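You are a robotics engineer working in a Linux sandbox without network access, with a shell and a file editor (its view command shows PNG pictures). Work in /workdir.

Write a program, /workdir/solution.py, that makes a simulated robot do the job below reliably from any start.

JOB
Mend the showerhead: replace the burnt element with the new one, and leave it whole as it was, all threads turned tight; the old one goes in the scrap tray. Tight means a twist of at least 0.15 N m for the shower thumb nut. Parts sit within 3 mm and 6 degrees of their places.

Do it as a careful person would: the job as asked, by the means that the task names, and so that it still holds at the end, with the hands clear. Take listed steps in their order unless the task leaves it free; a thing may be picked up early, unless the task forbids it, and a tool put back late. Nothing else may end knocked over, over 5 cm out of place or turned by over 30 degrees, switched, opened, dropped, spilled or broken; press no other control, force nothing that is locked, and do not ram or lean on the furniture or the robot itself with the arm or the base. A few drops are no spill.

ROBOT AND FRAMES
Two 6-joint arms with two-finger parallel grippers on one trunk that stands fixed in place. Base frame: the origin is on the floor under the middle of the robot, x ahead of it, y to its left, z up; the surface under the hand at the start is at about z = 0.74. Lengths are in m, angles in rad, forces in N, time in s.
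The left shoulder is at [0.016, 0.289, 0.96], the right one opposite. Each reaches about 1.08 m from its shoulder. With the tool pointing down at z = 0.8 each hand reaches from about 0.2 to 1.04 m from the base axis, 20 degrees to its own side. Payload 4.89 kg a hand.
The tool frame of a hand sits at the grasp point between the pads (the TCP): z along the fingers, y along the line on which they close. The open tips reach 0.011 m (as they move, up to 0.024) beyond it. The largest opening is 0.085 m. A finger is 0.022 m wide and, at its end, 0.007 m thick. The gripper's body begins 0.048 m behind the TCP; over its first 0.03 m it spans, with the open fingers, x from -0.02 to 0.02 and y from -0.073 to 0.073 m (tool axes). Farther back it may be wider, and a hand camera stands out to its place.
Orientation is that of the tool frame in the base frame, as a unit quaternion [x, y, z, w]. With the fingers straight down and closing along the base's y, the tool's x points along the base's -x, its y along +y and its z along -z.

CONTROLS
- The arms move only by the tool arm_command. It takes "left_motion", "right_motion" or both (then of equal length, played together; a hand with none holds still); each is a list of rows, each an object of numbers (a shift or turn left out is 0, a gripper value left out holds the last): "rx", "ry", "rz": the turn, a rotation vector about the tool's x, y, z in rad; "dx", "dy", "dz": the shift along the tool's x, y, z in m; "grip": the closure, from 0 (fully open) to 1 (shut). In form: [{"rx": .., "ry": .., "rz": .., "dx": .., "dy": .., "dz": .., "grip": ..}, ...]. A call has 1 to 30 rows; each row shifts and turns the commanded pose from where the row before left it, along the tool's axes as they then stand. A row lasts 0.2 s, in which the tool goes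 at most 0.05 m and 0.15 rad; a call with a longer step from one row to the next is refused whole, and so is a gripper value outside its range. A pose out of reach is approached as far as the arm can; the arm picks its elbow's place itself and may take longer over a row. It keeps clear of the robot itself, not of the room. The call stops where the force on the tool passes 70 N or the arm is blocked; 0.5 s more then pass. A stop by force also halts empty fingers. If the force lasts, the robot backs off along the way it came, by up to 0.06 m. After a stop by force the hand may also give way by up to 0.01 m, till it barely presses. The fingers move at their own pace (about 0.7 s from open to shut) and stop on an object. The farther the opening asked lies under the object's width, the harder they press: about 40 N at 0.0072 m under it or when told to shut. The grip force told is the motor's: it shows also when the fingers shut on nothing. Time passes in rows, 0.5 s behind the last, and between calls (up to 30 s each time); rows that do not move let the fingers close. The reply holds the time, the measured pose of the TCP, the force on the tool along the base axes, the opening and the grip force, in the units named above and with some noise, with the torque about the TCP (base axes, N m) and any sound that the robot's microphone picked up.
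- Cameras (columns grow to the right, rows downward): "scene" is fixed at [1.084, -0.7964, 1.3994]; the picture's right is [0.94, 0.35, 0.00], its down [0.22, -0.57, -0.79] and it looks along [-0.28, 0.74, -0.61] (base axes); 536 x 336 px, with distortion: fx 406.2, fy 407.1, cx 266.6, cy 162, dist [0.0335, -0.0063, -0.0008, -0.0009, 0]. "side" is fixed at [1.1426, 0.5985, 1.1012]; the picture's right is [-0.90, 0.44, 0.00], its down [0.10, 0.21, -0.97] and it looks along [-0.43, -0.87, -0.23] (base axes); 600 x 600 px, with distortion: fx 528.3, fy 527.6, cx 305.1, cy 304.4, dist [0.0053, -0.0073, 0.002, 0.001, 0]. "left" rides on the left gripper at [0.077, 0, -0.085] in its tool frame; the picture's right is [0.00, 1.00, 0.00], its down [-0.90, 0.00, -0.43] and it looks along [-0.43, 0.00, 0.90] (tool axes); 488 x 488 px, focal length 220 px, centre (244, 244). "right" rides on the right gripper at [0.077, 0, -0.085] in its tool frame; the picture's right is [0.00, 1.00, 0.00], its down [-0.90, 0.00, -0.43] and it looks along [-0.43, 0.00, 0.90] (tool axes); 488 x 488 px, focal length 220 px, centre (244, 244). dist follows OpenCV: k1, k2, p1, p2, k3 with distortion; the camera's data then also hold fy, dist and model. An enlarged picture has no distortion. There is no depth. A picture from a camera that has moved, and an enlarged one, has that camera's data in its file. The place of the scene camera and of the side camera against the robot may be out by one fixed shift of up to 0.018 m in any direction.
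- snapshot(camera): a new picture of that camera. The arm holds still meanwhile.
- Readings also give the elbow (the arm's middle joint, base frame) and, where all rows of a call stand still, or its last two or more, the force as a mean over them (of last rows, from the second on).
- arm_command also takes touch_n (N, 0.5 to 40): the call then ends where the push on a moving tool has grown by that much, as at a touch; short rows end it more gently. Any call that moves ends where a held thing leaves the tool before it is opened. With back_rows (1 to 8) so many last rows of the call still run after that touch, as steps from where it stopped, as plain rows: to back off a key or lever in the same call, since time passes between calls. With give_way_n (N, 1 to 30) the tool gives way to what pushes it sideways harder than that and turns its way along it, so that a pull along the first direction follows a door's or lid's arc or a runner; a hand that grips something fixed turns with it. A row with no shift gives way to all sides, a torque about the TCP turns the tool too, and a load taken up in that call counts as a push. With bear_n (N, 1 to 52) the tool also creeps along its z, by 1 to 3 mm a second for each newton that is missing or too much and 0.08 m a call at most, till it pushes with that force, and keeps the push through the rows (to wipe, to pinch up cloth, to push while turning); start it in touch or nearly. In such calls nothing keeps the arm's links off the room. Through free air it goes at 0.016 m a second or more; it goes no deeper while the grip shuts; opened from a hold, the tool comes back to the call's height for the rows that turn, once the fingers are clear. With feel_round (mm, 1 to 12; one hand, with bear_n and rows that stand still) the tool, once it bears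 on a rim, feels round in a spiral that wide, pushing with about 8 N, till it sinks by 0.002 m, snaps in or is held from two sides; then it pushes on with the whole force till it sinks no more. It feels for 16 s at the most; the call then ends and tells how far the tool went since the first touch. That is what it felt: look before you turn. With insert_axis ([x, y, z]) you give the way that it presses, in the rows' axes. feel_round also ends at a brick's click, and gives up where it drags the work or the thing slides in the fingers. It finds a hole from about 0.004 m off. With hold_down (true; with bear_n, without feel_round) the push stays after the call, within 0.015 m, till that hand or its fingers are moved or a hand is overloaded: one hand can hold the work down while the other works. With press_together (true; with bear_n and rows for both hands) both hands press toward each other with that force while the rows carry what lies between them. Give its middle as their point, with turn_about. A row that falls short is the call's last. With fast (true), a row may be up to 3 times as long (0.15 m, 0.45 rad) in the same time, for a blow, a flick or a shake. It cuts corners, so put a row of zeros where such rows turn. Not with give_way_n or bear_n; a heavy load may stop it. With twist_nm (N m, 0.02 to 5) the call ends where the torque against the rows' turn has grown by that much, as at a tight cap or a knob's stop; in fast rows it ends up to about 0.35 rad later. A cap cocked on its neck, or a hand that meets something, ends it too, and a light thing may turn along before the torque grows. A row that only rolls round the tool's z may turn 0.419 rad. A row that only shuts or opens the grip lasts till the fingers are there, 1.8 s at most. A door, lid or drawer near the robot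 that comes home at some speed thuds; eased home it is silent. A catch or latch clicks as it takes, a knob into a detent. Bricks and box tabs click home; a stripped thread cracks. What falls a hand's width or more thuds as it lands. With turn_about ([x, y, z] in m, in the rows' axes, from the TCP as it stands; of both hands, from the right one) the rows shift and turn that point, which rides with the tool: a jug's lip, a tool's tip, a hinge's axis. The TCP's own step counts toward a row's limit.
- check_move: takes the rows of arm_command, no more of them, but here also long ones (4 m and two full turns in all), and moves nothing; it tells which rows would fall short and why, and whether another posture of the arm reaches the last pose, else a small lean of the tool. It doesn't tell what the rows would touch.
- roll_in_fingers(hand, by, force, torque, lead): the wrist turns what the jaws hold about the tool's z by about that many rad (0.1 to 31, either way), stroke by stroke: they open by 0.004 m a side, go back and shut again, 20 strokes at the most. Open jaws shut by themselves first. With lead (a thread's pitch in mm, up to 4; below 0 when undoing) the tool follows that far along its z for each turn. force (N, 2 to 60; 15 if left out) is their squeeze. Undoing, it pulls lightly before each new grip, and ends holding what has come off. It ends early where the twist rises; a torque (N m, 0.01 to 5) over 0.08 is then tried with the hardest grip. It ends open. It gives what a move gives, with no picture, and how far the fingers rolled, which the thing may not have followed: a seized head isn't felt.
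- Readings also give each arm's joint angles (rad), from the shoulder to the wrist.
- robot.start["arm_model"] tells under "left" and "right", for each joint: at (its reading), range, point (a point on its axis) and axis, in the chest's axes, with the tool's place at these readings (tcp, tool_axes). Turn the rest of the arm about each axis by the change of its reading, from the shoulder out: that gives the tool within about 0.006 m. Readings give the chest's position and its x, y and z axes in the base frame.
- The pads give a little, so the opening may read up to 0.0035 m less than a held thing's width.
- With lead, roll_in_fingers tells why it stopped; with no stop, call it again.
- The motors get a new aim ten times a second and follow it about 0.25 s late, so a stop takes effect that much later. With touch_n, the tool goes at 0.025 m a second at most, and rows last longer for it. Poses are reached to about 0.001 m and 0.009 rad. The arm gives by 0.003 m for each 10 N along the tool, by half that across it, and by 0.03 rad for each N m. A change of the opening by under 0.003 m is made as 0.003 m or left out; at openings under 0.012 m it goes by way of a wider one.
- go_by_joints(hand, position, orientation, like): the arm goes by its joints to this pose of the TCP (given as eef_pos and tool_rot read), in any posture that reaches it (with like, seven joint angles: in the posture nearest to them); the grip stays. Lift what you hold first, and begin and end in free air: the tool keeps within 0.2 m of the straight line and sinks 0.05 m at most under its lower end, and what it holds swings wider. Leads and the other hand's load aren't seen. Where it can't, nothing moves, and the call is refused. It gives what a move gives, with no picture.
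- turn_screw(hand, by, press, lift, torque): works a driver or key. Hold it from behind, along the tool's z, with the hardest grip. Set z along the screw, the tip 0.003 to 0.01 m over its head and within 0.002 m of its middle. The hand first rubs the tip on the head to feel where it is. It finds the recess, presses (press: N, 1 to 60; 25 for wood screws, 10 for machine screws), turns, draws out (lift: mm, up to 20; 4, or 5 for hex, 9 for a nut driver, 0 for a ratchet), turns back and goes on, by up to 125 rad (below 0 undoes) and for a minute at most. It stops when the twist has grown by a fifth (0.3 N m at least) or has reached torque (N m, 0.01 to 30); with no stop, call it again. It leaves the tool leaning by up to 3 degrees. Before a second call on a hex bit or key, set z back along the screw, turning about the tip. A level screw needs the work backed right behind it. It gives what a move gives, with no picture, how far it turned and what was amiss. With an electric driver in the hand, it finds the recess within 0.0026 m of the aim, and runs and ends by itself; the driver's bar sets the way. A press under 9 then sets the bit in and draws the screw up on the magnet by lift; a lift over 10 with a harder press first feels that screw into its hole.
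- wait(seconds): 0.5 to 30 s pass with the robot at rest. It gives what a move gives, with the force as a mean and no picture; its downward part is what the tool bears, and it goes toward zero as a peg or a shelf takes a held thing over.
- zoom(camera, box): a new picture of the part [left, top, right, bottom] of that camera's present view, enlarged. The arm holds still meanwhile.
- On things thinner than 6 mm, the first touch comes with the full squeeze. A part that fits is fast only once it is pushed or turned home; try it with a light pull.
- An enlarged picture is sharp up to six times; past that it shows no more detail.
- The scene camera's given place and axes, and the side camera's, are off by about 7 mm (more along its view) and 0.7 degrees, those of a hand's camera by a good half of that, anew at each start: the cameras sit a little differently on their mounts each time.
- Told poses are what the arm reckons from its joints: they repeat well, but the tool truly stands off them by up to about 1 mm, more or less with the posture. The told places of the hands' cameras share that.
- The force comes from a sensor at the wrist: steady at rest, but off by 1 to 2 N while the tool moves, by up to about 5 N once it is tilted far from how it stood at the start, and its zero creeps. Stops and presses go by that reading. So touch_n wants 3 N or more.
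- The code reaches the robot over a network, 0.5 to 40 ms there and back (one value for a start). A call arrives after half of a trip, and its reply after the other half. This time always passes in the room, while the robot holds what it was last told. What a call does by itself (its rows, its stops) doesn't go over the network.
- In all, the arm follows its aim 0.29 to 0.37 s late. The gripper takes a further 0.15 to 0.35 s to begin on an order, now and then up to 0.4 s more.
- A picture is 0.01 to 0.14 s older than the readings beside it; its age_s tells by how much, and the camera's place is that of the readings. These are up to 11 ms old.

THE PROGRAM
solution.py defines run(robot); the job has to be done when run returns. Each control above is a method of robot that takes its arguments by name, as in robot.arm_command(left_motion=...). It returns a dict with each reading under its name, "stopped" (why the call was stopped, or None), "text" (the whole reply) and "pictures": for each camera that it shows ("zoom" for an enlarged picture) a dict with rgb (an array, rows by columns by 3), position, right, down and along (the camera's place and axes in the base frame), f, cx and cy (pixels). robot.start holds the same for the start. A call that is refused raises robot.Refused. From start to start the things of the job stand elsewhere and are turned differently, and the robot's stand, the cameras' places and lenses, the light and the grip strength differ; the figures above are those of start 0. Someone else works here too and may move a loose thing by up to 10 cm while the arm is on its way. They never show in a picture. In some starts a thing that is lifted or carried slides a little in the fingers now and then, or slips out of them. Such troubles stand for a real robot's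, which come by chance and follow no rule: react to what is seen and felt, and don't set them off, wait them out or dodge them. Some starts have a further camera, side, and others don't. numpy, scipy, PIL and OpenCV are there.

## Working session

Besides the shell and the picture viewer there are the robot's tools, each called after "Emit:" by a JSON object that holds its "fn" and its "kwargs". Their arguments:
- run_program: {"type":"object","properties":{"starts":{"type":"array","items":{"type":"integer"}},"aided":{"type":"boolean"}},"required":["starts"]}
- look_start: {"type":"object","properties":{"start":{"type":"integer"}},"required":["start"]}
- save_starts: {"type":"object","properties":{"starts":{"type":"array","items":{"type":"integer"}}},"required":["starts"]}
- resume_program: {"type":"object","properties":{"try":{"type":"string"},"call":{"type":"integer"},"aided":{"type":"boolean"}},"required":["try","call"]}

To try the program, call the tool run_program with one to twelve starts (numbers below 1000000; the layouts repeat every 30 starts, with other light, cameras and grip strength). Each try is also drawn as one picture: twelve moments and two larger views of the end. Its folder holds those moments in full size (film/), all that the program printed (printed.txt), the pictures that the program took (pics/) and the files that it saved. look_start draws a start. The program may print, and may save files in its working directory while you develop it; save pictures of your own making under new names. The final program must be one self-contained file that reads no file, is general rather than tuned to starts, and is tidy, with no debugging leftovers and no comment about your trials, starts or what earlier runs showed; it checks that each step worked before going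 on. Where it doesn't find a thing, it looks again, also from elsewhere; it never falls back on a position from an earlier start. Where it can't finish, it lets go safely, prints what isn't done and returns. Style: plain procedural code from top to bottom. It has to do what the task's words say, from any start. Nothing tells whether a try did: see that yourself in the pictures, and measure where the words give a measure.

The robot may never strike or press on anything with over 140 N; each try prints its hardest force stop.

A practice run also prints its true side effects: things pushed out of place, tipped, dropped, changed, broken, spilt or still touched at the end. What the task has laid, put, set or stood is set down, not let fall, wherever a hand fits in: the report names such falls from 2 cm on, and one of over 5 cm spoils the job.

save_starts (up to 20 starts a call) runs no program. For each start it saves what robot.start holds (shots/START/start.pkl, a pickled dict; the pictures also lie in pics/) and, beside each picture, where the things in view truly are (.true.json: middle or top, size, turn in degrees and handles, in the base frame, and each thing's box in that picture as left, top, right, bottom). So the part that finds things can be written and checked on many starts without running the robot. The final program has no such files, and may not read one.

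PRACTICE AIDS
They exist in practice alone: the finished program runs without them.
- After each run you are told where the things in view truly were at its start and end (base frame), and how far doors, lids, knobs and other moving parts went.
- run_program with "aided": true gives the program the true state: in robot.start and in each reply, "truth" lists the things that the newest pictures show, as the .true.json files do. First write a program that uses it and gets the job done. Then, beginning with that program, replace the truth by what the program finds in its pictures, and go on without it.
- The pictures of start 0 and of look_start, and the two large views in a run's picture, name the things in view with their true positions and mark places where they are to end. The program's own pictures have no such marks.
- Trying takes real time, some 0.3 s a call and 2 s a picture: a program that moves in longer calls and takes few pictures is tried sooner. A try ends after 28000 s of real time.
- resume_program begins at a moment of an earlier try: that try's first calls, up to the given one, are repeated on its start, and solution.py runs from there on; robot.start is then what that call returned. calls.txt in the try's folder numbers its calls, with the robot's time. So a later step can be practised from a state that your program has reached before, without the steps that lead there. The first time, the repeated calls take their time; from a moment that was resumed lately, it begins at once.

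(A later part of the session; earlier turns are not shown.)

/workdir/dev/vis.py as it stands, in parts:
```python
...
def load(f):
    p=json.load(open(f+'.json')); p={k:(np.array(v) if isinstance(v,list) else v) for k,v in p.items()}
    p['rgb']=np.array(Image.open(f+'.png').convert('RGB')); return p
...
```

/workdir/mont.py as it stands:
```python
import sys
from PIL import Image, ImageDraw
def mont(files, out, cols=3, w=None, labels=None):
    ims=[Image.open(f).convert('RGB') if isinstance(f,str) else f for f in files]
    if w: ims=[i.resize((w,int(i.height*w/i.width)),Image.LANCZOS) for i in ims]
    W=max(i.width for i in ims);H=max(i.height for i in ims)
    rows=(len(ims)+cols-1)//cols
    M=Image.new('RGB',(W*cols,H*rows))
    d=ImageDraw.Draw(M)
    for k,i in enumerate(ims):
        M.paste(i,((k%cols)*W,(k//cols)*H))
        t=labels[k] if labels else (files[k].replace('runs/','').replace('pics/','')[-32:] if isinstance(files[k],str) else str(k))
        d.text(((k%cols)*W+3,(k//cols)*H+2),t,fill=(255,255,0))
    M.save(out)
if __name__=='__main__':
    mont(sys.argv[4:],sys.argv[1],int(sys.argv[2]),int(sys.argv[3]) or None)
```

```bash
cd /workdir && cat src/b_see.py && cat dev/vis.py && cat dev/t1.py
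```

```text
# ---------------------------------------------------------------- measuring in a picture

def make_view(picture, fix, blockers=()):
    """A picture with its camera's corrected place; blockers tell which points lie in the hand."""
    axes = np.stack([picture[k] for k in ('right', 'down', 'along')], 1)
    return dict(picture=picture, rgb=picture['rgb'].astype(np.float32), blockers=list(blockers),
                eye=picture['position'] + axes @ fix[:3], axes=axes @ Rotation.from_rotvec(fix[3:]).as_matrix(),
                f=picture['f'], centre=np.array([picture['cx'], picture['cy']]))


def project(view, points):
    local = (points - view['eye']) @ view['axes']
    return local[..., :2] / np.maximum(local[..., 2:], 1e-3) * view['f'] + view['centre']


def onto_level(view, pixels, z):
    rays = np.c_[(pixels - view['centre']) / view['f'], np.ones(len(pixels))] @ view['axes'].T
    return view['eye'] + rays * ((z - view['eye'][2]) / rays[:, 2:])


def sample(image, pixels):
    """The image at a two-dimensional array of pixel places; zero outside it."""
    return cv2.remap(image, pixels.astype(np.float32), None, cv2.INTER_LINEAR)


def solid_blocker(name, foot, axes, margin):
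    def inside(points):
        local = (points - foot) @ axes
        r, z = np.hypot(local[..., 0], local[..., 1]), local[..., 2]
        hit = np.zeros(r.shape, bool)
        for radius, bottom, top in SHAPES[name]['solid']:
            hit |= (r < radius + margin) & (z > bottom - margin) & (z < top + margin)
        return hit
    return inside


def finger_blocker(tcp, tool, gap):
    def inside(points):
        x, y, z = np.moveaxis(np.abs((points - tcp) @ tool + [0, 0, 1]), -1, 0)
        outer = gap / 2 + np.where(z < 1.008, 0.04, 0.011)
        return (x < 0.014) & (y > gap / 2 - 0.001) & (y < outer) & (z < 1.001 + tip_reach(gap))
    return inside


def visible_edges(view, name, edges, foot, axes):
    """Those edges of a shape that the camera can see, with their normals in the picture."""
    points = edges[:, :3] @ axes.T + foot
    pixels = project(view, points)
    tangents = project(view, points + 0.01 * edges[:, 3:] @ axes.T) - pixels
    normals = tangents[:, ::-1] * [1, -1] / np.linalg.norm(tangents, axis=1, keepdims=True)
    sight = points[:, None] + (view['eye'] - points)[:, None] * np.linspace(0.006, 0.8, 70)[:, None]
    seen = ((pixels > 5) & (pixels < np.array(view['rgb'].shape[1::-1]) - 6)).all(1)
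    for inside in view['blockers'] + [solid_blocker(name, foot, axes, -0.0003)]:
        seen &= ~inside(sight).any(1)
    return edges[seen, :3], normals[seen]


def edge_score(view, pixels, normals):
    """For each row of pixel places, how well the picture has edges there with these normals."""
    if 'slopes' not in view:
        image = cv2.GaussianBlur(np.log(view['rgb'] + 30), (0, 0), 1.8)
        gy, gx = np.gradient(image, axis=(0, 1))
        view['slopes'] = np.stack([(gx * gx).mean(2), (gx * gy).mean(2), (gy * gy).mean(2)], -1)
    xx, xy, yy = np.moveaxis(sample(view['slopes'], pixels), -1, 0)
    nx, ny = normals[..., 0], normals[..., 1]
    across = np.maximum(xx * nx * nx + 2 * xy * nx * ny + yy * ny * ny, 0)
    along = np.maximum(xx + yy - across, 0)
    return ((np.sqrt(across) - 1.5 * np.sqrt(along)) / (np.sqrt(xx + yy) + 0.02)).mean(-1)


def moved(foot, axes, change):
    return foot + change[:3], Rotation.from_rotvec(change[3:]).as_matrix() @ axes


def refine(view, name, edges, foot, axes, slack):
    """Pull a shape onto the nearest edges.  Gives its pose and the share of its edges that were met."""
    image = cv2.GaussianBlur(np.log(view['rgb'] + 30), (0, 0), 0.9)
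    change, share = np.zeros(6), 0.0
    for width in (4.0, 3.0, 2.0):
        pose = moved(foot, axes, change)
        points, normals = visible_edges(view, name, edges, *pose)
        if len(points) < 20:
            return foot, axes, 0.0
        pixels = project(view, points @ pose[1].T + pose[0])
        steps = np.arange(-2 * width, 2 * width + 0.1, 0.25)
        line = sample(image, pixels[:, None] + normals[:, None] * steps[:, None])
        slope = np.linalg.norm(line[:, 4:] - line[:, :-4], axis=2)
        peak = np.where((slope[:, 1:-1] >= slope[:, :-2]) & (slope[:, 1:-1] >= slope[:, 2:]), slope[:, 1:-1], 0)
        best = (np.sqrt(peak) * np.exp(-(steps[3:-3] / width) ** 2 / 2)).argmax(1)
        target = pixels + normals * steps[3:-3][best, None]
        strong = peak[np.arange(len(best)), best] > 0.025

        def misses(change):
            place, turn = moved(foot, axes, change)
            off = ((project(view, points @ turn.T + place) - target) * normals).sum(1)
            return np.r_[off * strong, change / slack]

        result = least_squares(misses, change, loss='cauchy', f_scale=0.8, x_scale=slack, max_nfev=12)
        change, share = result.x, np.mean(strong & (np.abs(result.fun[:-6]) < 1.2))
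    return (*moved(foot, axes, change), share)


def best_turn(view, name, foot, axes):
    """The turn about its own axis at which a shape's keys meet the picture best, with its score."""
    shape, found = SHAPES[name], [(-1.0, 0.0)]
    for yaw in np.arange(-shape['period'] / 2, shape['period'] / 2, 0.035):
        turn = axes @ spin(yaw)
        points, normals = visible_edges(view, name, shape['keys'], foot, turn)
        if len(points) >= 12:
            found.append((edge_score(view, project(view, points @ turn.T + foot)[None], normals)[0], yaw))
    score, yaw = max(found)
    return axes @ spin(yaw), score


def best_shifts(view, name, edges, foot, axes, span, count):
    """The level shifts of up to span at which these edges meet the picture best."""
    points, normals = visible_edges(view, name, edges, foot, axes)
    if len(points) < 20:
        return []
    steps = np.arange(-span, span, max(2 * np.linalg.norm(foot - view['eye']) / view['f'], span / 45))
    shifts = np.stack(np.meshgrid(steps, steps, [0.0]), -1).reshape(-1, 3)
    score = edge_score(view, project(view, points @ axes.T + foot + shifts[:, None]), normals)
    grid = score.reshape(len(steps), -1).astype(np.float32)
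    peaks = np.flatnonzero(grid == cv2.dilate(grid, np.ones((5, 5))))
    return shifts[peaks[np.argsort(-score[peaks])[:count]]]


def fit_outline(view, name, foot, axes, span, slack):
    """Pose of a shape near the given one, and the share of its edges that the picture confirms."""
    shape, found = SHAPES[name], [(foot, axes, 0.0)]
    for shift in best_shifts(view, name, shape['rings'], foot, axes, span, 3):
        place, turn, share = refine(view, name, shape['rings'], foot + shift, axes, slack)
        if 'keys' in shape:
            turn = best_turn(view, name, place, turn)[0]
            edges = shape['keys'] if name == 'nut' else np.r_[shape['rings'], shape['keys']]
            place, turn, share = refine(view, name, edges, place, turn, slack)
        found.append((place, turn, share))
    return max(found, key=lambda fit: fit[2])


def dark_dots(view):
    grey = cv2.GaussianBlur(view['rgb'].mean(2), (0, 0), 0.7)
    ground = cv2.morphologyEx(grey, cv2.MORPH_CLOSE, cv2.getStructuringElement(cv2.MORPH_ELLIPSE, (17, 17)))
    dark = 1 - grey / (ground + 1)
    _, _, boxes, middles = cv2.connectedComponentsWithStats(((dark > 0.25) & (ground > 40)).astype(np.uint8))
    w, h, area = boxes[:, 2:].T
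    return middles[(area >= 6) & (area <= 170) & (np.maximum(w, h) < 1.8 * np.minimum(w, h)) & (area > 0.6 * w * h)]


def fit_rose(view, foot, axes, span, slack):
    """Pose of the rose from its spray holes, the share of them found, and the pairs (hole, pixel)."""
    dots = dark_dots(view)
    if len(dots) < 20:
        return foot, axes, 0.0, None
    steps = np.arange(-span, span, 0.0008)
    middles = foot[:2] + np.stack(np.meshgrid(steps, steps), -1).reshape(-1, 2)
    best = (-1.0, None)
    for lift in np.arange(-3, 3.1, 0.5) * slack[2]:
        flat = onto_level(view, dots, foot[2] + HOLES[0, 2] + lift)[:, :2]
        level = middles + (middles - view['eye'][:2]) * lift / (foot[2] + HOLES[0, 2] - view['eye'][2])
        radii = np.linalg.norm(flat - level[:, None], axis=2)
        off = np.abs(radii[..., None] - [r for r, _ in HOLE_RINGS]).min(2)
        votes = np.exp(-(off / 0.0007) ** 2).sum(1)
        if votes.max() > best[0]:
            best = (votes.max(), np.r_[level[votes.argmax()], foot[2] + lift])

    def pairs(place, turn, within):
        gaps = np.linalg.norm(project(view, HOLES @ turn.T + place)[:, None] - dots, axis=2)
        near = gaps.min(1) < within * view['f'] / np.linalg.norm(place - view['eye'])
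        return HOLES[near], dots[gaps.argmin(1)[near]], near.sum() - 0.02 * gaps.min(1)[near].sum()

    foot = best[1]
    axes = max((axes @ spin(yaw) for yaw in np.arange(-np.pi / 8, np.pi / 8, 0.015)),
               key=lambda turn: pairs(foot, turn, 0.0015)[2])
    change = np.zeros(6)
    for within in (0.0025, 0.0015, 0.0006):
        holes, pixels, _ = pairs(*moved(foot, axes, change), within)

        def misses(change):
            place, turn = moved(foot, axes, change)
            return np.r_[(project(view, holes @ turn.T + place) - pixels).ravel(), change / slack]

        change = least_squares(misses, change, loss='cauchy', f_scale=0.8, x_scale=slack).x
    return (*moved(foot, axes, change), len(holes) / len(HOLES), (holes, pixels))


def camera_fix(sightings, foot, axes):
    """The hand camera's error on its mount, from pictures of the resting rose at several wrist angles."""
    def misses(x):
        turn, place = spin(x[8]) @ axes, foot + [x[6], x[7], 0]
        off = [(project(make_view(picture, x[:6]), holes @ turn.T + place) - pixels).ravel()
               for picture, holes, pixels in sightings]
        return np.concatenate(off + [x[:3] / 0.008, x[3:6] / 0.012])

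    result = least_squares(misses, np.zeros(9), x_scale=1e-3)
    return result.x[:6], foot + [*result.x[6:8], 0], np.sqrt(np.mean(result.fun ** 2))
import pickle, json, time, sys
from PIL import Image
from mont import mont
import glob
for _f in sorted(glob.glob('/workdir/src/*.py')): exec(compile(open(_f).read(), _f, 'exec'))
np.set_printoptions(precision=4,suppress=True,linewidth=170)
def load(f):
    p=json.load(open(f+'.json')); p={k:(np.array(v) if isinstance(v,list) else v) for k,v in p.items()}
    p['rgb']=np.array(Image.open(f+'.png').convert('RGB')); return p
def overlay(view,name,foot,axes,scale=1):
    im=cv2.resize(view['picture']['rgb'],None,fx=scale,fy=scale,interpolation=cv2.INTER_CUBIC)
    if name=='rose': P=HOLES
    else:
        sh=SHAPES[name]; E=sh['keys'] if name=='nut' else np.r_[sh['rings'],sh.get('keys',np.zeros((0,6)))]
        P,_=visible_edges(view,name,E,foot,axes)
    for u in project(view,P@axes.T+foot): cv2.circle(im,tuple(int(q) for q in (u+0.5)*scale),1,(0,255,0),-1)
    return Image.fromarray(im)
def yawof(a): return np.degrees(np.arctan2(a[1,0],a[0,0]))
def tiltof(a): return np.degrees(np.arccos(min(1,a[2,2])))
from vis import *
STAND=np.array([.02,.02,.003,.002,.002,.3]); HELD=np.array([.01,.01,.003,.05,.05,.3])
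ims=[];lab=[];FIX={}
for s in (0,3,7,10,12,14):
    L=pickle.load(open(f'runs/011_start{s}/log.pkl','rb'))
    t=L[2]['truth']['spray rose']; foot=np.r_[t['centre'][:2],0.782]; axes=spin(np.radians(t['yaw']))
    S=[];t0=time.time()
    for l in L[1:5]:
        v=make_view(l['pic'],np.zeros(6)); p,a,q,pr=fit_rose(v,foot,axes,0.015,np.array([.02,.02,.004,.02,.02,.3])); S.append((l['pic'],*pr))
    fix,c,rms=camera_fix(S,foot,axes); FIX[s]=fix
    print(s,'fix',fix*1e3,'rms %.2f'%rms,'t %.1f'%(time.time()-t0), [len(x[1]) for x in S])
    for k,sl in ((6,STAND),(7,HELD)):
        l=L[k]; st=l['state']; tool=Rotation.from_quat(st['right_tool_rot']).as_matrix(); tcp=np.array(st['right_eef_pos'])
        v=make_view(l['pic'],fix,[finger_blocker(tcp,tool,st['right_finger_gap'])])
        t=l['truth']['new element']; foot=np.r_[t['centre'][:2],t['foot_top_z'][0]]; t0=time.time()
        p,a,q=fit_outline(v,'new element',foot+[0.004,-0.003,0],np.eye(3),0.012,sl)
        print('   ',l['tag'],(p-foot)*1e3,'yaw err %.1f tilt %.1f q %.2f t %.1f'%((yawof(a)-t['yaw']+90)%180-90,tiltof(a),q,time.time()-t0), (p-tcp)*1e3 if k==7 else '')
        if s in (3,10): ims.append(overlay(v,'new element',p,a)); lab.append(f'{s}')
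pickle.dump(FIX,open('dev/fix.pkl','wb'))
fix=FIX[0]
def tool_of(pic):
    A=np.stack([pic[k] for k in('right','down','along')],1); R=A@np.linalg.inv(CAMERA_AXES); return pic['position']-R@CAMERA_AT,R
for f,name,foot,gap,sl in [('006_start0/pics/053_zoom','washer',(0.866,-0.133,0.8805),0.0211,HELD),('006_start0/pics/044_zoom','washer',(0.866,-0.133,0.846),0.085,STAND),('006_start0/pics/078_zoom','spreader',(0.866,-0.133,0.818),0.085,STAND),('006_start0/pics/078_zoom','body',(0.866,-0.133,0.748),0.085,STAND),('008_start0/pics/133_zoom','body',(0.866,-0.133,0.748),0.085,STAND),('007_start0/pics/109_zoom','burnt element',(0.866,-0.133,0.778),0.085,STAND),('003_start0/pics/016_zoom','nut',(0.869,-0.133,0.851),0.0465,STAND),('003_start0/pics/005_zoom','nut',(0.869,-0.133,0.851),0.085,STAND)]:
    pic=load('runs/'+f); v=make_view(pic,fix,[finger_blocker(*tool_of(pic),gap)]); t0=time.time()
    p,a,q=fit_outline(v,name,np.array(foot),np.eye(3),0.012,sl)
    print(name,p,'yaw %.1f tilt %.1f q %.2f t %.1f'%(yawof(a),tiltof(a),q,time.time()-t0)); ims.append(overlay(v,name,p,a)); lab.append(name)
mont(ims,'m.png',4,0,lab)
```

```bash
cd /workdir && cat dev/lib.py && cat dev/mk.sh && cat solution.py | tail -60
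```

```text
import numpy as np, time
from scipy.spatial.transform import Rotation as Rot
np.set_printoptions(precision=4, suppress=True, linewidth=160)
S = {}
TRUE = {}
def note(r, show=None):
    S.update({k: v for k, v in r.items() if k not in ('pictures',)})
    for t in r.get('truth', []) or []:
        TRUE[t['name']] = t
    if show is not None:
        extra = [l for l in r['text'].split('\n') if not l.startswith(('left_','right_','chest','time_s','right joints','left joints'))]
        print(f"[{r.get('time_s')}] {show} {str(r.get('stopped') or '')[:22]} {[e[:150] for e in extra if not e.startswith('stopped in row')] or ''}", end=' ')
    return r
def st(h):
    R = Rot.from_quat(S[h+'_tool_rot']).as_matrix()
    print(h[0], *S[h+'_eef_pos'], 'yaw %.1f' % np.degrees(np.arctan2(-R[1,0], -R[0,0])), 'F', *S[h+'_contact_force'], 'Mz', S[h+'_moment'][2], 'gap', S[h+'_finger_gap'], 'ff', S[h+'_finger_force'])
def truth(*names):
    for n, t in TRUE.items():
        if not names or any(k in n for k in names):
            print('    T', {k: v for k, v in t.items() if k != 'box'})
def pose(h):
    return np.array(S[h+'_eef_pos']), Rot.from_quat(S[h+'_tool_rot']).as_matrix()
def down(yaw):
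    return Rot.from_euler('z', yaw).as_matrix() @ np.diag([-1., 1, -1])
def rows_between(p0, R0, p1, R1, step=0.045, turn=0.14, n=None):
    rv = Rot.from_matrix(R0.T @ R1).as_rotvec()
    n = n or max(1, int(np.ceil(np.linalg.norm(p1-p0)/step)), int(np.ceil(np.linalg.norm(rv)/turn)))
    rows = []
    for k in range(n):
        Rk = R0 @ Rot.from_rotvec(rv*k/n).as_matrix()
        d = Rk.T @ (p1-p0)/n
        rows.append(dict(zip(('dx','dy','dz','rx','ry','rz'), map(float, (*d, *(rv/n))))))
    return rows
CMD = {}
def move(robot, h, p, R=None, grip=None, step=0.045, show='move', **kw):
    p0, R0 = CMD.get(h) or pose(h)
    R = R0 if R is None else R
    rows = rows_between(p0, R0, np.array(p, float), R, step)
    if grip is not None: rows[0]['grip'] = grip
    for i in range(0, len(rows), 30):
        r = note(robot.arm_command(**{h+'_motion': rows[i:i+30]}, **kw), show)
        if r['stopped']: break
    CMD[h] = (np.array(p, float), R) if not r['stopped'] else pose(h)
    if show: st(h)
    return r
def go(robot, h, p, R, show='go'):
    r = note(robot.go_by_joints(hand=h, position=[float(x) for x in p], orientation=[float(x) for x in Rot.from_matrix(R).as_quat()]), show)
    CMD[h] = (np.array(p, float), R)
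    if show: st(h)
    return r
def up(robot, h, dz, **kw):
    p0, R0 = CMD.get(h) or pose(h)
    return move(robot, h, p0+[0,0,dz], **kw)
def grip(robot, h, g):
    r = note(robot.arm_command(**{h+'_motion': [{'grip': g}]}), 'grip %.2f' % g); st(h); return r
def gap2grip(w): return float(np.clip(1 - w/0.085, 0, 1))
def zoom_at(robot, cam, pic, p, half):
    d = np.array(p) - pic['position']
    u = pic['cx'] + pic['f']*d@pic['right']/(d@pic['along']); v = pic['cy'] + pic['f']*d@pic['down']/(d@pic['along'])
    H, W = pic['rgb'].shape[:2]
    hv = half*H/W
    u = np.clip(u, half, W-half); v = np.clip(v, hv, H-hv)
    return note(robot.zoom(camera=cam, box=[int(u-half), int(v-hv), int(u+half), int(v+hv)]))['pictures']['zoom']
def snap(robot, cam):
    return note(robot.snapshot(camera=cam))['pictures'][cam]
def cmd(robot, h, rows, show='cmd', **kw):
    r = note(robot.arm_command(**{h+'_motion': rows}, **kw), show); st(h); return r
def tt(robot, *names, cam='right'):
    snap(robot, cam)
    for n, t in TRUE.items():
        if any(k in n for k in names):
            print('    T', n, t.get('centre'), t['size'], 'yaw', t['yaw'], 'tilt', t.get('tilt'), t.get('foot_top_z'))
def park(robot, h, xy, z, open_to, yaw=0):
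    move(robot, h, [xy[0], xy[1], CMD[h][0][2]], down(yaw), show=None)
    move(robot, h, [xy[0], xy[1], z+0.006], show=None)
    move(robot, h, [xy[0], xy[1], z-0.006], step=0.003, touch_n=4)
    grip(robot, h, gap2grip(open_to))
    move(robot, h, [xy[0], xy[1], 0.92], show=None)
import pickle
LOG = []
def keep(tag, r, cam='zoom', **kw):
    LOG.append(dict(tag=tag, pic=r['pictures'][cam], state={k: v for k, v in S.items() if k.startswith(('left_','right_','time'))}, truth={k: dict(v) for k, v in TRUE.items()}, **kw))
    return r['pictures'][cam]
def zoomp(robot, h, p, size, tag):
    p0, R0 = pose(h)
    C = p0 + R0@[0.077,0,-0.085]; d = R0.T@(np.array(p)-C)
    z = d@[-0.432,0,0.902]; u = 244+220*d[1]/z; v = 244+220*(d@[-0.902,0,-0.432])/z
    half = int(np.clip(220*size/z, 41, 244)); u = int(np.clip(u, half, 488-half)); v = int(np.clip(v, half, 488-half))
    return keep(tag, note(robot.zoom(camera=h, box=[u-half, v-half, u+half, v+half])))
#!/bin/bash
cat /workdir/dev/lib.py - > /workdir/solution.py
    p0, R0 = CMD.get(h) or pose(h)
    return move(robot, h, p0+[0,0,dz], **kw)
def grip(robot, h, g):
    r = note(robot.arm_command(**{h+'_motion': [{'grip': g}]}), 'grip %.2f' % g); st(h); return r
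def gap2grip(w): return float(np.clip(1 - w/0.085, 0, 1))
def zoom_at(robot, cam, pic, p, half):
    d = np.array(p) - pic['position']
    u = pic['cx'] + pic['f']*d@pic['right']/(d@pic['along']); v = pic['cy'] + pic['f']*d@pic['down']/(d@pic['along'])
    H, W = pic['rgb'].shape[:2]
    hv = half*H/W
    u = np.clip(u, half, W-half); v = np.clip(v, hv, H-hv)
    return note(robot.zoom(camera=cam, box=[int(u-half), int(v-hv), int(u+half), int(v+hv)]))['pictures']['zoom']
def snap(robot, cam):
    return note(robot.snapshot(camera=cam))['pictures'][cam]
def cmd(robot, h, rows, show='cmd', **kw):
    r = note(robot.arm_command(**{h+'_motion': rows}, **kw), show); st(h); return r
def tt(robot, *names, cam='right'):
    snap(robot, cam)
    for n, t in TRUE.items():
        if any(k in n for k in names):
            print('    T', n, t.get('centre'), t['size'], 'yaw', t['yaw'], 'tilt', t.get('tilt'), t.get('foot_top_z'))
def park(robot, h, xy, z, open_to, yaw=0):
    move(robot, h, [xy[0], xy[1], CMD[h][0][2]], down(yaw), show=None)
    move(robot, h, [xy[0], xy[1], z+0.006], show=None)
    move(robot, h, [xy[0], xy[1], z-0.006], step=0.003, touch_n=4)
    grip(robot, h, gap2grip(open_to))
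    move(robot, h, [xy[0], xy[1], 0.92], show=None)
import pickle
LOG = []
def keep(tag, r, cam='zoom', **kw):
    LOG.append(dict(tag=tag, pic=r['pictures'][cam], state={k: v for k, v in S.items() if k.startswith(('left_','right_','time'))}, truth={k: dict(v) for k, v in TRUE.items()}, **kw))
    return r['pictures'][cam]
def zoomp(robot, h, p, size, tag):
    p0, R0 = pose(h)
    C = p0 + R0@[0.077,0,-0.085]; d = R0.T@(np.array(p)-C)
    z = d@[-0.432,0,0.902]; u = 244+220*d[1]/z; v = 244+220*(d@[-0.902,0,-0.432])/z
    half = int(np.clip(220*size/z, 41, 244)); u = int(np.clip(u, half, 488-half)); v = int(np.clip(v, half, 488-half))
    return keep(tag, note(robot.zoom(camera=h, box=[u-half, v-half, u+half, v+half])))
def run(robot):
    note(robot.start)
    h = 'right'
    c = np.array(TRUE['shower thumb nut']['centre']); c[2]=0
    move(robot, h, [0.76, -0.2, 1.08], down(0), grip=0, show=None)
    keep('survey', note(robot.snapshot(camera=h)), h)
    q = np.arctan2(c[1]+0.42, c[0]-0.06)-0.15
    u = np.array([np.cos(q), np.sin(q), 0])
    for off, z, yaw in [(-0.04,0.96,0),(0,0.91,0),(0,0.90,-1.3),(0,0.90,-2.6)]:
        move(robot, h, c+off*u+[0,0,z], down(q+yaw), show=None)
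        zoomp(robot, h, c+[0,0,0.835], 0.065, 'rose')
    keep('wide', note(robot.snapshot(camera=h)), h)
    e = np.array(TRUE['new element']['centre']); e[2]=0
    move(robot, h, e+[0,0,0.90], down(0), show=None)
    move(robot, h, e+[0,0,0.83], down(0), grip=gap2grip(0.05), show=None)
    zoomp(robot, h, e+[0,0,0.765], 0.04, 'new')
    e = np.array(TRUE['new element']['centre']); e[2]=0
    move(robot, h, e+[0,0,0.788], show=None)
    grip(robot, h, 1.0)
    move(robot, h, e+[0,0,0.90])
    zoomp(robot, h, e+[0,0,0.88], 0.03, 'new held')
    pickle.dump(LOG, open('log.pkl','wb'))
```

View /workdir/m.png

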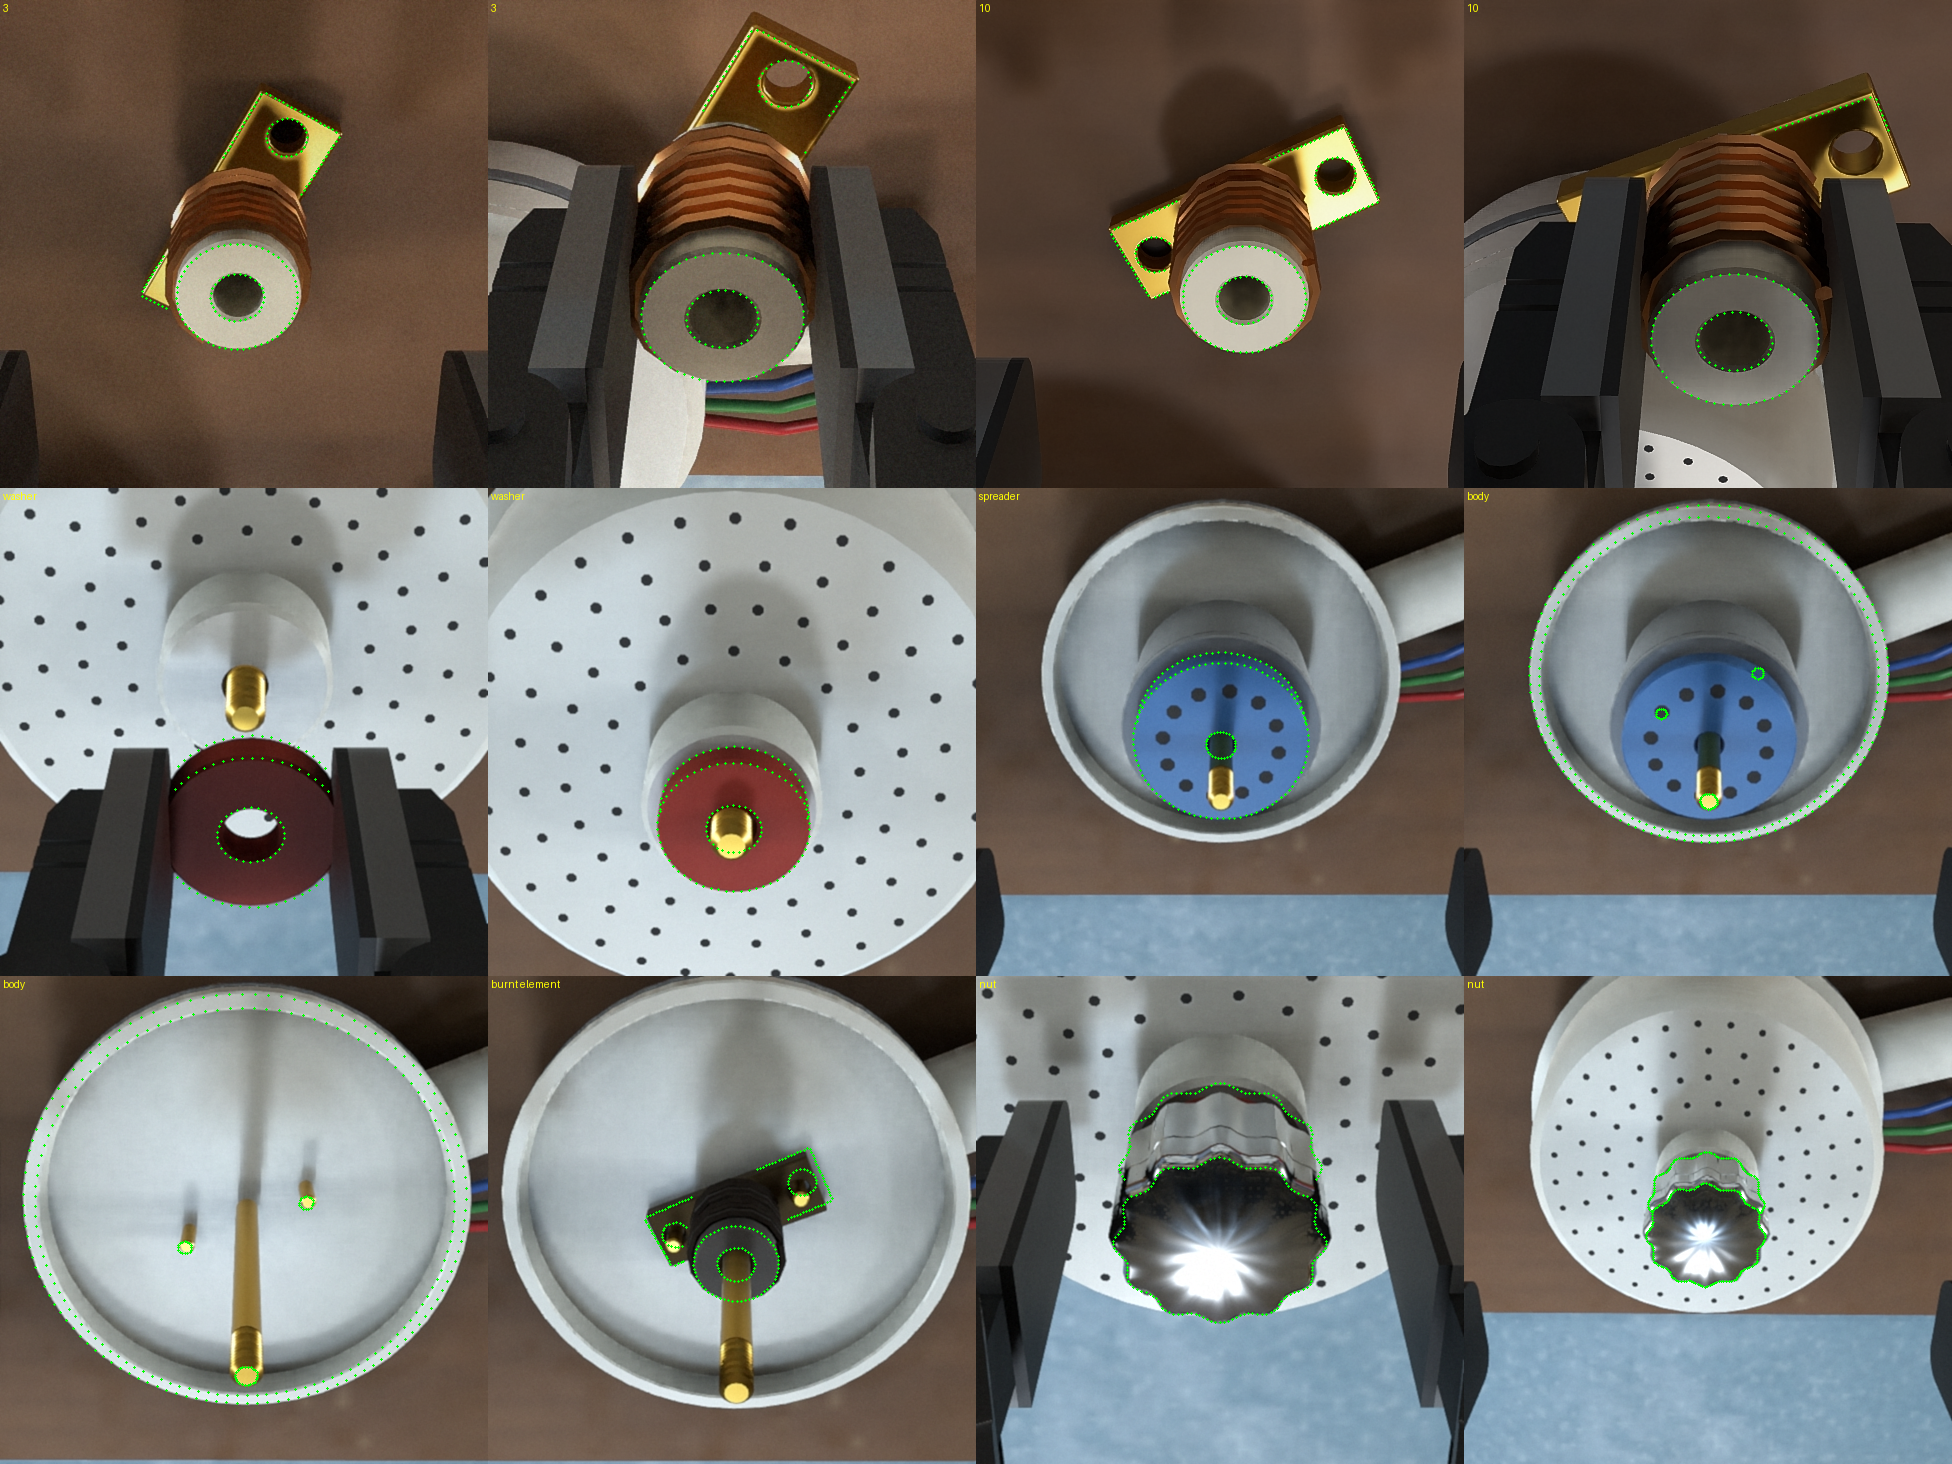

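```bash
cd /workdir && cat > dev/t2.py <<'E'
from vis import *
ims=[];lab=[]
for s in (0,3,7,10,12,14):
    L=pickle.load(open(f'runs/011_start{s}/log.pkl','rb'))
    ims.append(Image.fromarray(L[0]['pic']['rgb'])); lab.append(str(s))
mont(ims,'m2.png',3,0,lab)
E
python3 dev/t2.py; cat runs/007_start0/printed.txt | cut -c1-200 | head -60; nproc
```

```text
[247.9] go   r 0.8662 -0.1337 0.8996 yaw -0.0 F 0.0 -0.2 0.1 Mz 0.02 gap 0.0853 ff 0.1
[249.1] move   r 0.8669 -0.1344 0.8413 yaw -0.0 F 0.1 -0.3 0.4 Mz 0.02 gap 0.062 ff 0.1
[250.8] grip 1.00   r 0.8669 -0.1344 0.8412 yaw -0.0 F 0.2 -0.3 0.1 Mz 0.02 gap 0.0443 ff 39.6
[252.6] move   r 0.8667 -0.1344 0.9017 yaw -0.0 F 0.0 0.1 -0.7 Mz -0.01 gap 0.0443 ff 39.7
    T heating chamber [0.866, -0.134, 0.798] [0.057, 0.057, 0.04] yaw 112.0 tilt 0 [0.778, 0.818]
    T water spreader [0.867, -0.134, 0.883] [0.048, 0.048, 0.008] yaw 112.0 tilt 0 [0.878, 0.887]
[256.7] move stopped in row 5 (righ  r 0.7202 -0.1099 0.7713 yaw -0.0 F -0.1 -0.3 0.6 Mz 0.02 gap 0.0443 ff 39.5
[257.9] grip 0.27   r 0.7202 -0.1099 0.7713 yaw -0.0 F -0.1 -0.3 -0.1 Mz 0.02 gap 0.0623 ff 0.0
[263.1] move   r 0.8657 -0.1343 0.8257 yaw -0.0 F 0.0 0.0 -0.4 Mz 0.01 gap 0.0756 ff 0.0
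[265.9] grip 1.00   r 0.8666 -0.134 0.8258 yaw -0.0 F -1.3 -0.4 1.8 Mz 0.03 gap 0.0564 ff 39.5
[268.3] move   r 0.8665 -0.1344 0.9148 yaw -0.0 F 0.1 -0.1 -0.8 Mz -0.01 gap 0.0564 ff 39.6
    T showerhead body [0.852, -0.099, 0.802] [0.19, 0.116, 0.109] yaw 112.0 tilt 0 [0.748, 0.856]
    T new element [0.822, -0.428, 0.764] [0.044, 0.023, 0.033] yaw 159.0 tilt 0 [0.748, 0.781]
    T heating chamber [0.867, -0.134, 0.887] [0.057, 0.057, 0.04] yaw 112.0 tilt 0 [0.867, 0.907]
    T burnt element [0.866, -0.134, 0.794] [0.044, 0.023, 0.033] yaw 112.0 tilt 0 [0.778, 0.811]
[272.8] move stopped in row 4 (righ  r 0.7202 -0.3503 0.7961 yaw -0.0 F -0.2 0.2 0.9 Mz 0.01 gap 0.0564 ff 39.0
[274.0] grip 0.12   r 0.7201 -0.3503 0.7961 yaw -0.0 F -0.2 -0.1 0.0 Mz 0.01 gap 0.0753 ff 0.1
    T showerhead body [0.852, -0.099, 0.802] [0.19, 0.116, 0.109] yaw 112.0 tilt 0 [0.748, 0.856]
    T new element [0.822, -0.428, 0.764] [0.044, 0.023, 0.033] yaw 159.0 tilt 0 [0.748, 0.781]
    T heating chamber [0.721, -0.35, 0.768] [0.057, 0.057, 0.04] yaw 112.0 tilt 0 [0.748, 0.788]
    T burnt element [0.866, -0.134, 0.794] [0.044, 0.023, 0.033] yaw 112.0 tilt 0 [0.778, 0.811]
2
```

View /workdir/m2.png

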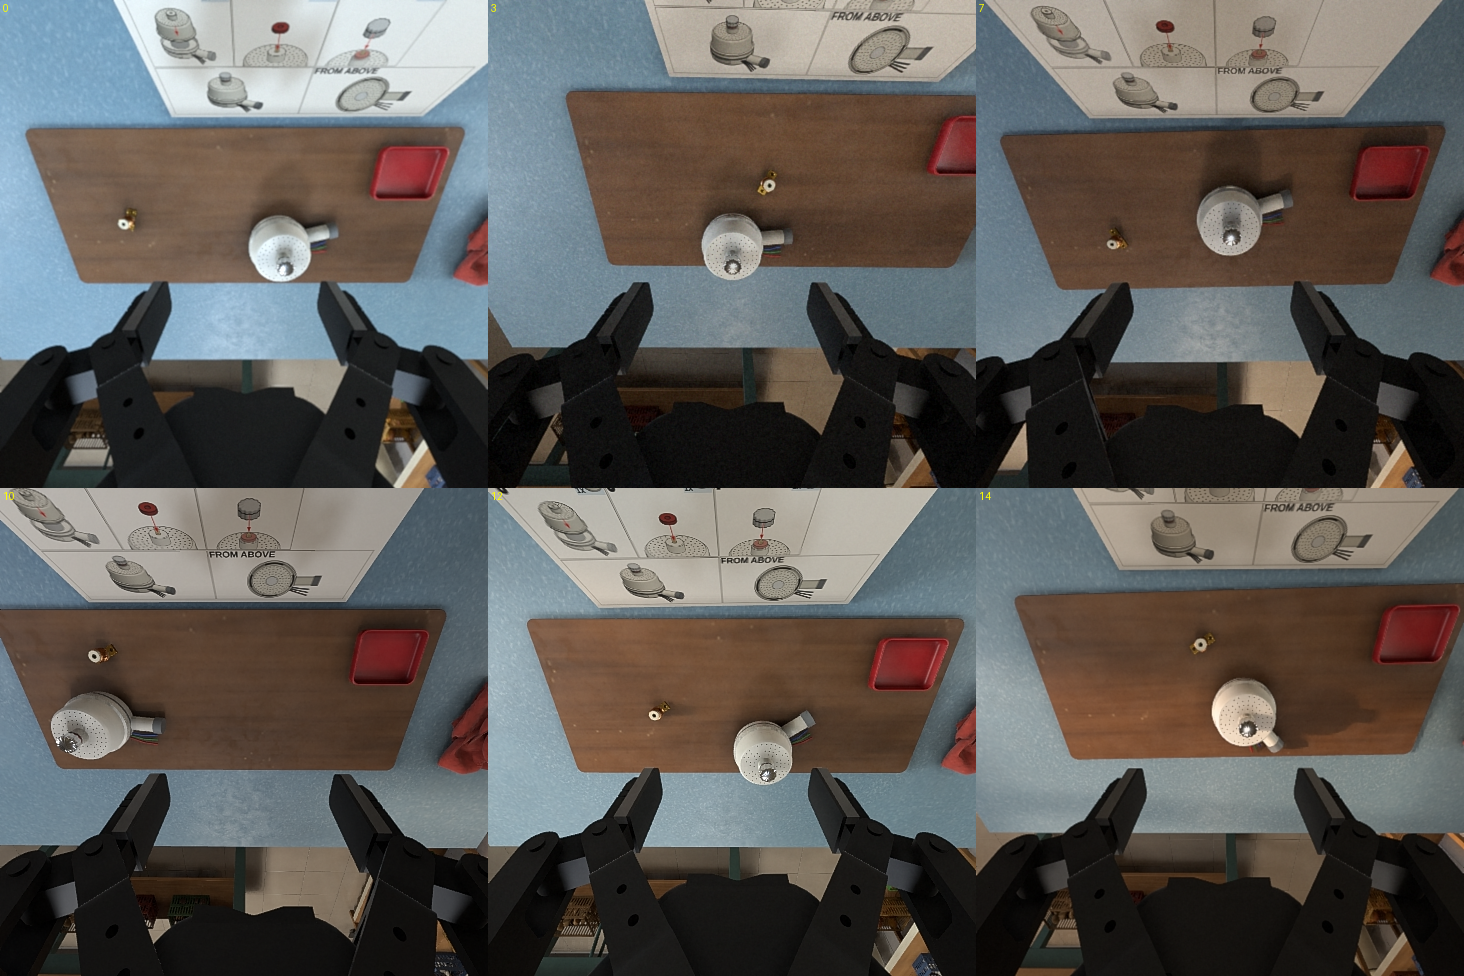

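```bash
cd /workdir && cat > dev/t3.py <<'E'
from vis import *
import glob
for s in range(20):
    T={}
    for f in glob.glob(f'shots/{s}/pics/*.true.json'):
        j=json.load(open(f)); j=j if isinstance(j,list) else j.get('things',j)
        for t in j: T[t['name']]=t
    if s==0: print(T['scrap tray'], T['showerhead leaflet'], T['repair board'])
    n=np.array(T['shower thumb nut']['centre']) if 'shower thumb nut' in T else np.array(T['spray rose']['centre']); e=np.array(T['new element']['centre']) if 'new element' in T else np.zeros(3); tr=np.array(T['scrap tray']['centre']); b=T['repair board']; l=T['showerhead leaflet']
    d=lambda p,y: np.hypot(p[0]-.06,p[1]-y)
    st=pickle.load(open(f'shots/{s}/start.pkl','rb'))
    print(s,'axis',n[:2],'dR %.3f dL %.3f'%(d(n,-.42),d(n,.42)),'pipe',T['showerhead body']['yaw'],'| el',e[:2],'dR %.3f'%d(e,-.42),'| tray',tr[:2],'dR %.3f dL %.3f'%(d(tr,-.42),d(tr,.42)),'| board',b['centre'][:2],b['yaw'],'| leaf',l['centre'][:2], st['chest position'])
E
python3 dev/t3.py
```

```text
{'name': 'scrap tray', 'centre': [0.735, 0.09, 0.759], 'size': [0.11, 0.09, 0.022], 'yaw': 90.0, 'tilt': 0, 'foot_top_z': [0.748, 0.77], 'box': [204, 263, 260, 305]} {'name': 'showerhead leaflet', 'centre': [0.548, -0.112, 0.873], 'size': [0.42, 0.193, 0.265], 'yaw': 90.0, 'tilt': 0, 'foot_top_z': [0.74, 1.005], 'box': [0, 127, 236, 241]} {'name': 'repair board', 'centre': [0.82, -0.2, 0.744], 'size': [0.756, 0.316, 0.008], 'yaw': 90.0, 'tilt': 0, 'foot_top_z': [0.74, 0.748], 'box': [0, 246, 278, 360]}
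0 axis [ 0.869 -0.133] dR 0.858 dL 0.980 pipe 105.0 | el [ 0.822 -0.428] dR 0.762 | tray [0.735 0.09 ] dR 0.846 dL 0.751 | board [0.82, -0.2] 90.0 | leaf [0.548, -0.112] [0.0, 0.0002, 0.96]Traceback (most recent call last):
  File "/workdir/dev/t3.py", line 9, in <module>
    n=np.array(T['shower thumb nut']['centre']) if 'shower thumb nut' in T else np.array(T['spray rose']['centre']); e=np.array(T['new element']['centre']) if 'new element' in T else np.zeros(3); tr=np.array(T['scrap tray']['centre']); b=T['repair board']; l=T['showerhead leaflet']
                                                                                                                                                                                                                                              ~^^^^^^^^^^^^^^^^
KeyError: 'repair board'
```

```bash
cd /workdir && sed -i "s/b=T\['repair board'\]; l=T\['showerhead leaflet'\]/b=T.get('repair board',dict(centre=[0,0],yaw=0)); l=T.get('showerhead leaflet',dict(centre=[0,0]))/; /if s==0: print/d" dev/t3.py && sed -i "s/tr=np.array(T\['scrap tray'\]\['centre'\])/tr=np.array(T.get('scrap tray',dict(centre=[0,0]))['centre'])/" dev/t3.py && python3 dev/t3.py
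```

```text
0 axis [ 0.869 -0.133] dR 0.858 dL 0.980 pipe 105.0 | el [ 0.822 -0.428] dR 0.762 | tray [0.735 0.09 ] dR 0.846 dL 0.751 | board [0.82, -0.2] 90.0 | leaf [0.548, -0.112] [0.0, 0.0002, 0.96]
1 axis [ 0.88 -0.19] dR 0.852 dL 1.022 pipe 110.0 | el [ 0.647 -0.348] dR 0.591 | tray [0.695 0.154] dR 0.856 dL 0.688 | board [0, 0] 0 | leaf [0.503, -0.15] [-0.0001, 0.0001, 0.9601]
2 axis [ 0.76  -0.138] dR 0.755 dL 0.895 pipe 76.0 | el [ 0.745 -0.263] dR 0.703 | tray [0.704 0.242] dR 0.924 dL 0.668 | board [0.787, -0.049] 90.0 | leaf [0.501, -0.075] [0.0001, 0.0002, 0.9598]
3 axis [ 0.866 -0.197] dR 0.836 dL 1.015 pipe 95.0 | el [ 0.754 -0.134] dR 0.751 | tray [0.693 0.203] dR 0.888 dL 0.669 | board [0.776, -0.087] 90.0 | leaf [0.501, -0.085] [0.0003, -0.0001, 0.9601]
4 axis [ 0.753 -0.149] dR 0.744 dL 0.897 pipe 127.0 | el [ 0.737 -0.311] dR 0.686 | tray [0.702 0.143] dR 0.854 dL 0.699 | board [0, 0] 0 | leaf [0.503, -0.15] [0.0002, -0.0001, 0.9597]
5 axis [ 0.785 -0.259] dR 0.743 dL 0.993 pipe 117.0 | el [ 0.713 -0.387] dR 0.654 | tray [0.737 0.055] dR 0.827 dL 0.769 | board [0, 0] 0 | leaf [0.547, -0.217] [-0.0001, -0.0, 0.9601]
6 axis [ 0.882 -0.111] dR 0.878 dL 0.979 pipe 114.0 | el [ 0.747 -0.158] dR 0.735 | tray [0.693 0.198] dR 0.885 dL 0.671 | board [0, 0] 0 | leaf [0.5, -0.099] [0.0001, 0.0, 0.96]
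7 axis [ 0.814 -0.178] dR 0.792 dL 0.962 pipe 107.0 | el [ 0.864 -0.402] dR 0.804 | tray [0.739 0.099] dR 0.855 dL 0.751 | board [0.828, -0.19] 91.0 | leaf [0.553, -0.2] [0.0001, 0.0, 0.9599]
8 axis [ 0.837 -0.196] dR 0.809 dL 0.992 pipe 66.0 | el [ 0.719 -0.24 ] dR 0.683 | tray [0.696 0.038] dR 0.784 dL 0.742 | board [0.781, -0.252] 90.0 | leaf [0.503, -0.25] [-0.0001, 0.0, 0.9601]
9 axis [ 0.765 -0.116] dR 0.768 dL 0.886 pipe 121.0 | el [ 0.705 -0.31 ] dR 0.654 | tray [0.694 0.157] dR 0.857 dL 0.686 | board [0.786, -0.131] 91.0 | leaf [0.5, -0.175] [-0.0002, -0.0002, 0.9601]
10 axis [ 0.851 -0.48 ] dR 0.793 dL 1.198 pipe 84.0 | el [ 0.73  -0.453] dR 0.671 | tray [0.735 0.04 ] dR 0.817 dL 0.775 | board [0.82, -0.25] 90.0 | leaf [0.553, -0.25] [-0.0, 0.0, 0.9599]
11 axis [ 0.835 -0.149] dR 0.821 dL 0.961 pipe 95.0 | el [ 0.786 -0.303] dR 0.735 | tray [0.688 0.125] dR 0.832 dL 0.694 | board [0.78, -0.163] 91.0 | leaf [0.503, -0.15] [-0.0, 0.0001, 0.9602]
12 axis [ 0.906 -0.141] dR 0.891 dL 1.015 pipe 125.0 | el [ 0.83 -0.35] dR 0.773 | tray [0.74 0.11] dR 0.862 dL 0.747 | board [0, 0] 0 | leaf [0.55, -0.219] [-0.0001, -0.0001, 0.9598]
13 axis [ 0.855 -0.223] dR 0.819 dL 1.022 pipe 79.0 | el [ 0.705 -0.278] dR 0.660 | tray [0.747 0.099] dR 0.861 dL 0.758 | board [0, 0] 0 | leaf [0.548, -0.208] [-0.0001, 0.0001, 0.96]
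14 axis [ 0.823 -0.157] dR 0.807 dL 0.957 pipe 41.0 | el [ 0.708 -0.232] dR 0.675 | tray [0.696 0.126] dR 0.838 dL 0.701 | board [0, 0] 0 | leaf [0.503, -0.15] [0.0001, 0.0, 0.9599]
15 axis [ 0.83  -0.273] dR 0.784 dL 1.036 pipe 97.0 | el [ 0.686 -0.396] dR 0.626 | tray [0.691 0.089] dR 0.811 dL 0.713 | board [0.777, -0.201] 90.0 | leaf [0.503, -0.2] [0.0, -0.0001, 0.9599]
16 axis [ 0.853 -0.221] dR 0.818 dL 1.020 pipe 38.0 | el [ 0.707 -0.355] dR 0.650 | tray [0.735 0.09 ] dR 0.846 dL 0.751 | board [0, 0] 0 | leaf [0.553, -0.2] [-0.0001, -0.0001, 0.96]
17 axis [ 0.806 -0.261] dR 0.763 dL 1.010 pipe 35.0 | el [ 0.761 -0.404] dR 0.701 | tray [0.687 0.097] dR 0.813 dL 0.705 | board [0, 0] 0 | leaf [0.503, -0.2] [0.0001, -0.0, 0.9598]
18 axis [ 0.822 -0.176] dR 0.800 dL 0.967 pipe 126.0 | el [ 0.72 -0.31] dR 0.669 | tray [0.694 0.18 ] dR 0.873 dL 0.678 | board [0, 0] 0 | leaf [0.504, -0.148] [-0.0001, 0.0, 0.9599]
19 axis [ 0.741 -0.154] dR 0.731 dL 0.891 pipe 68.0 | el [ 0.667 -0.271] dR 0.625 | tray [0.692 0.215] dR 0.896 dL 0.664 | board [0.783, -0.073] 91.0 | leaf [0.503, -0.05] [0.0001, -0.0001, 0.96]
```

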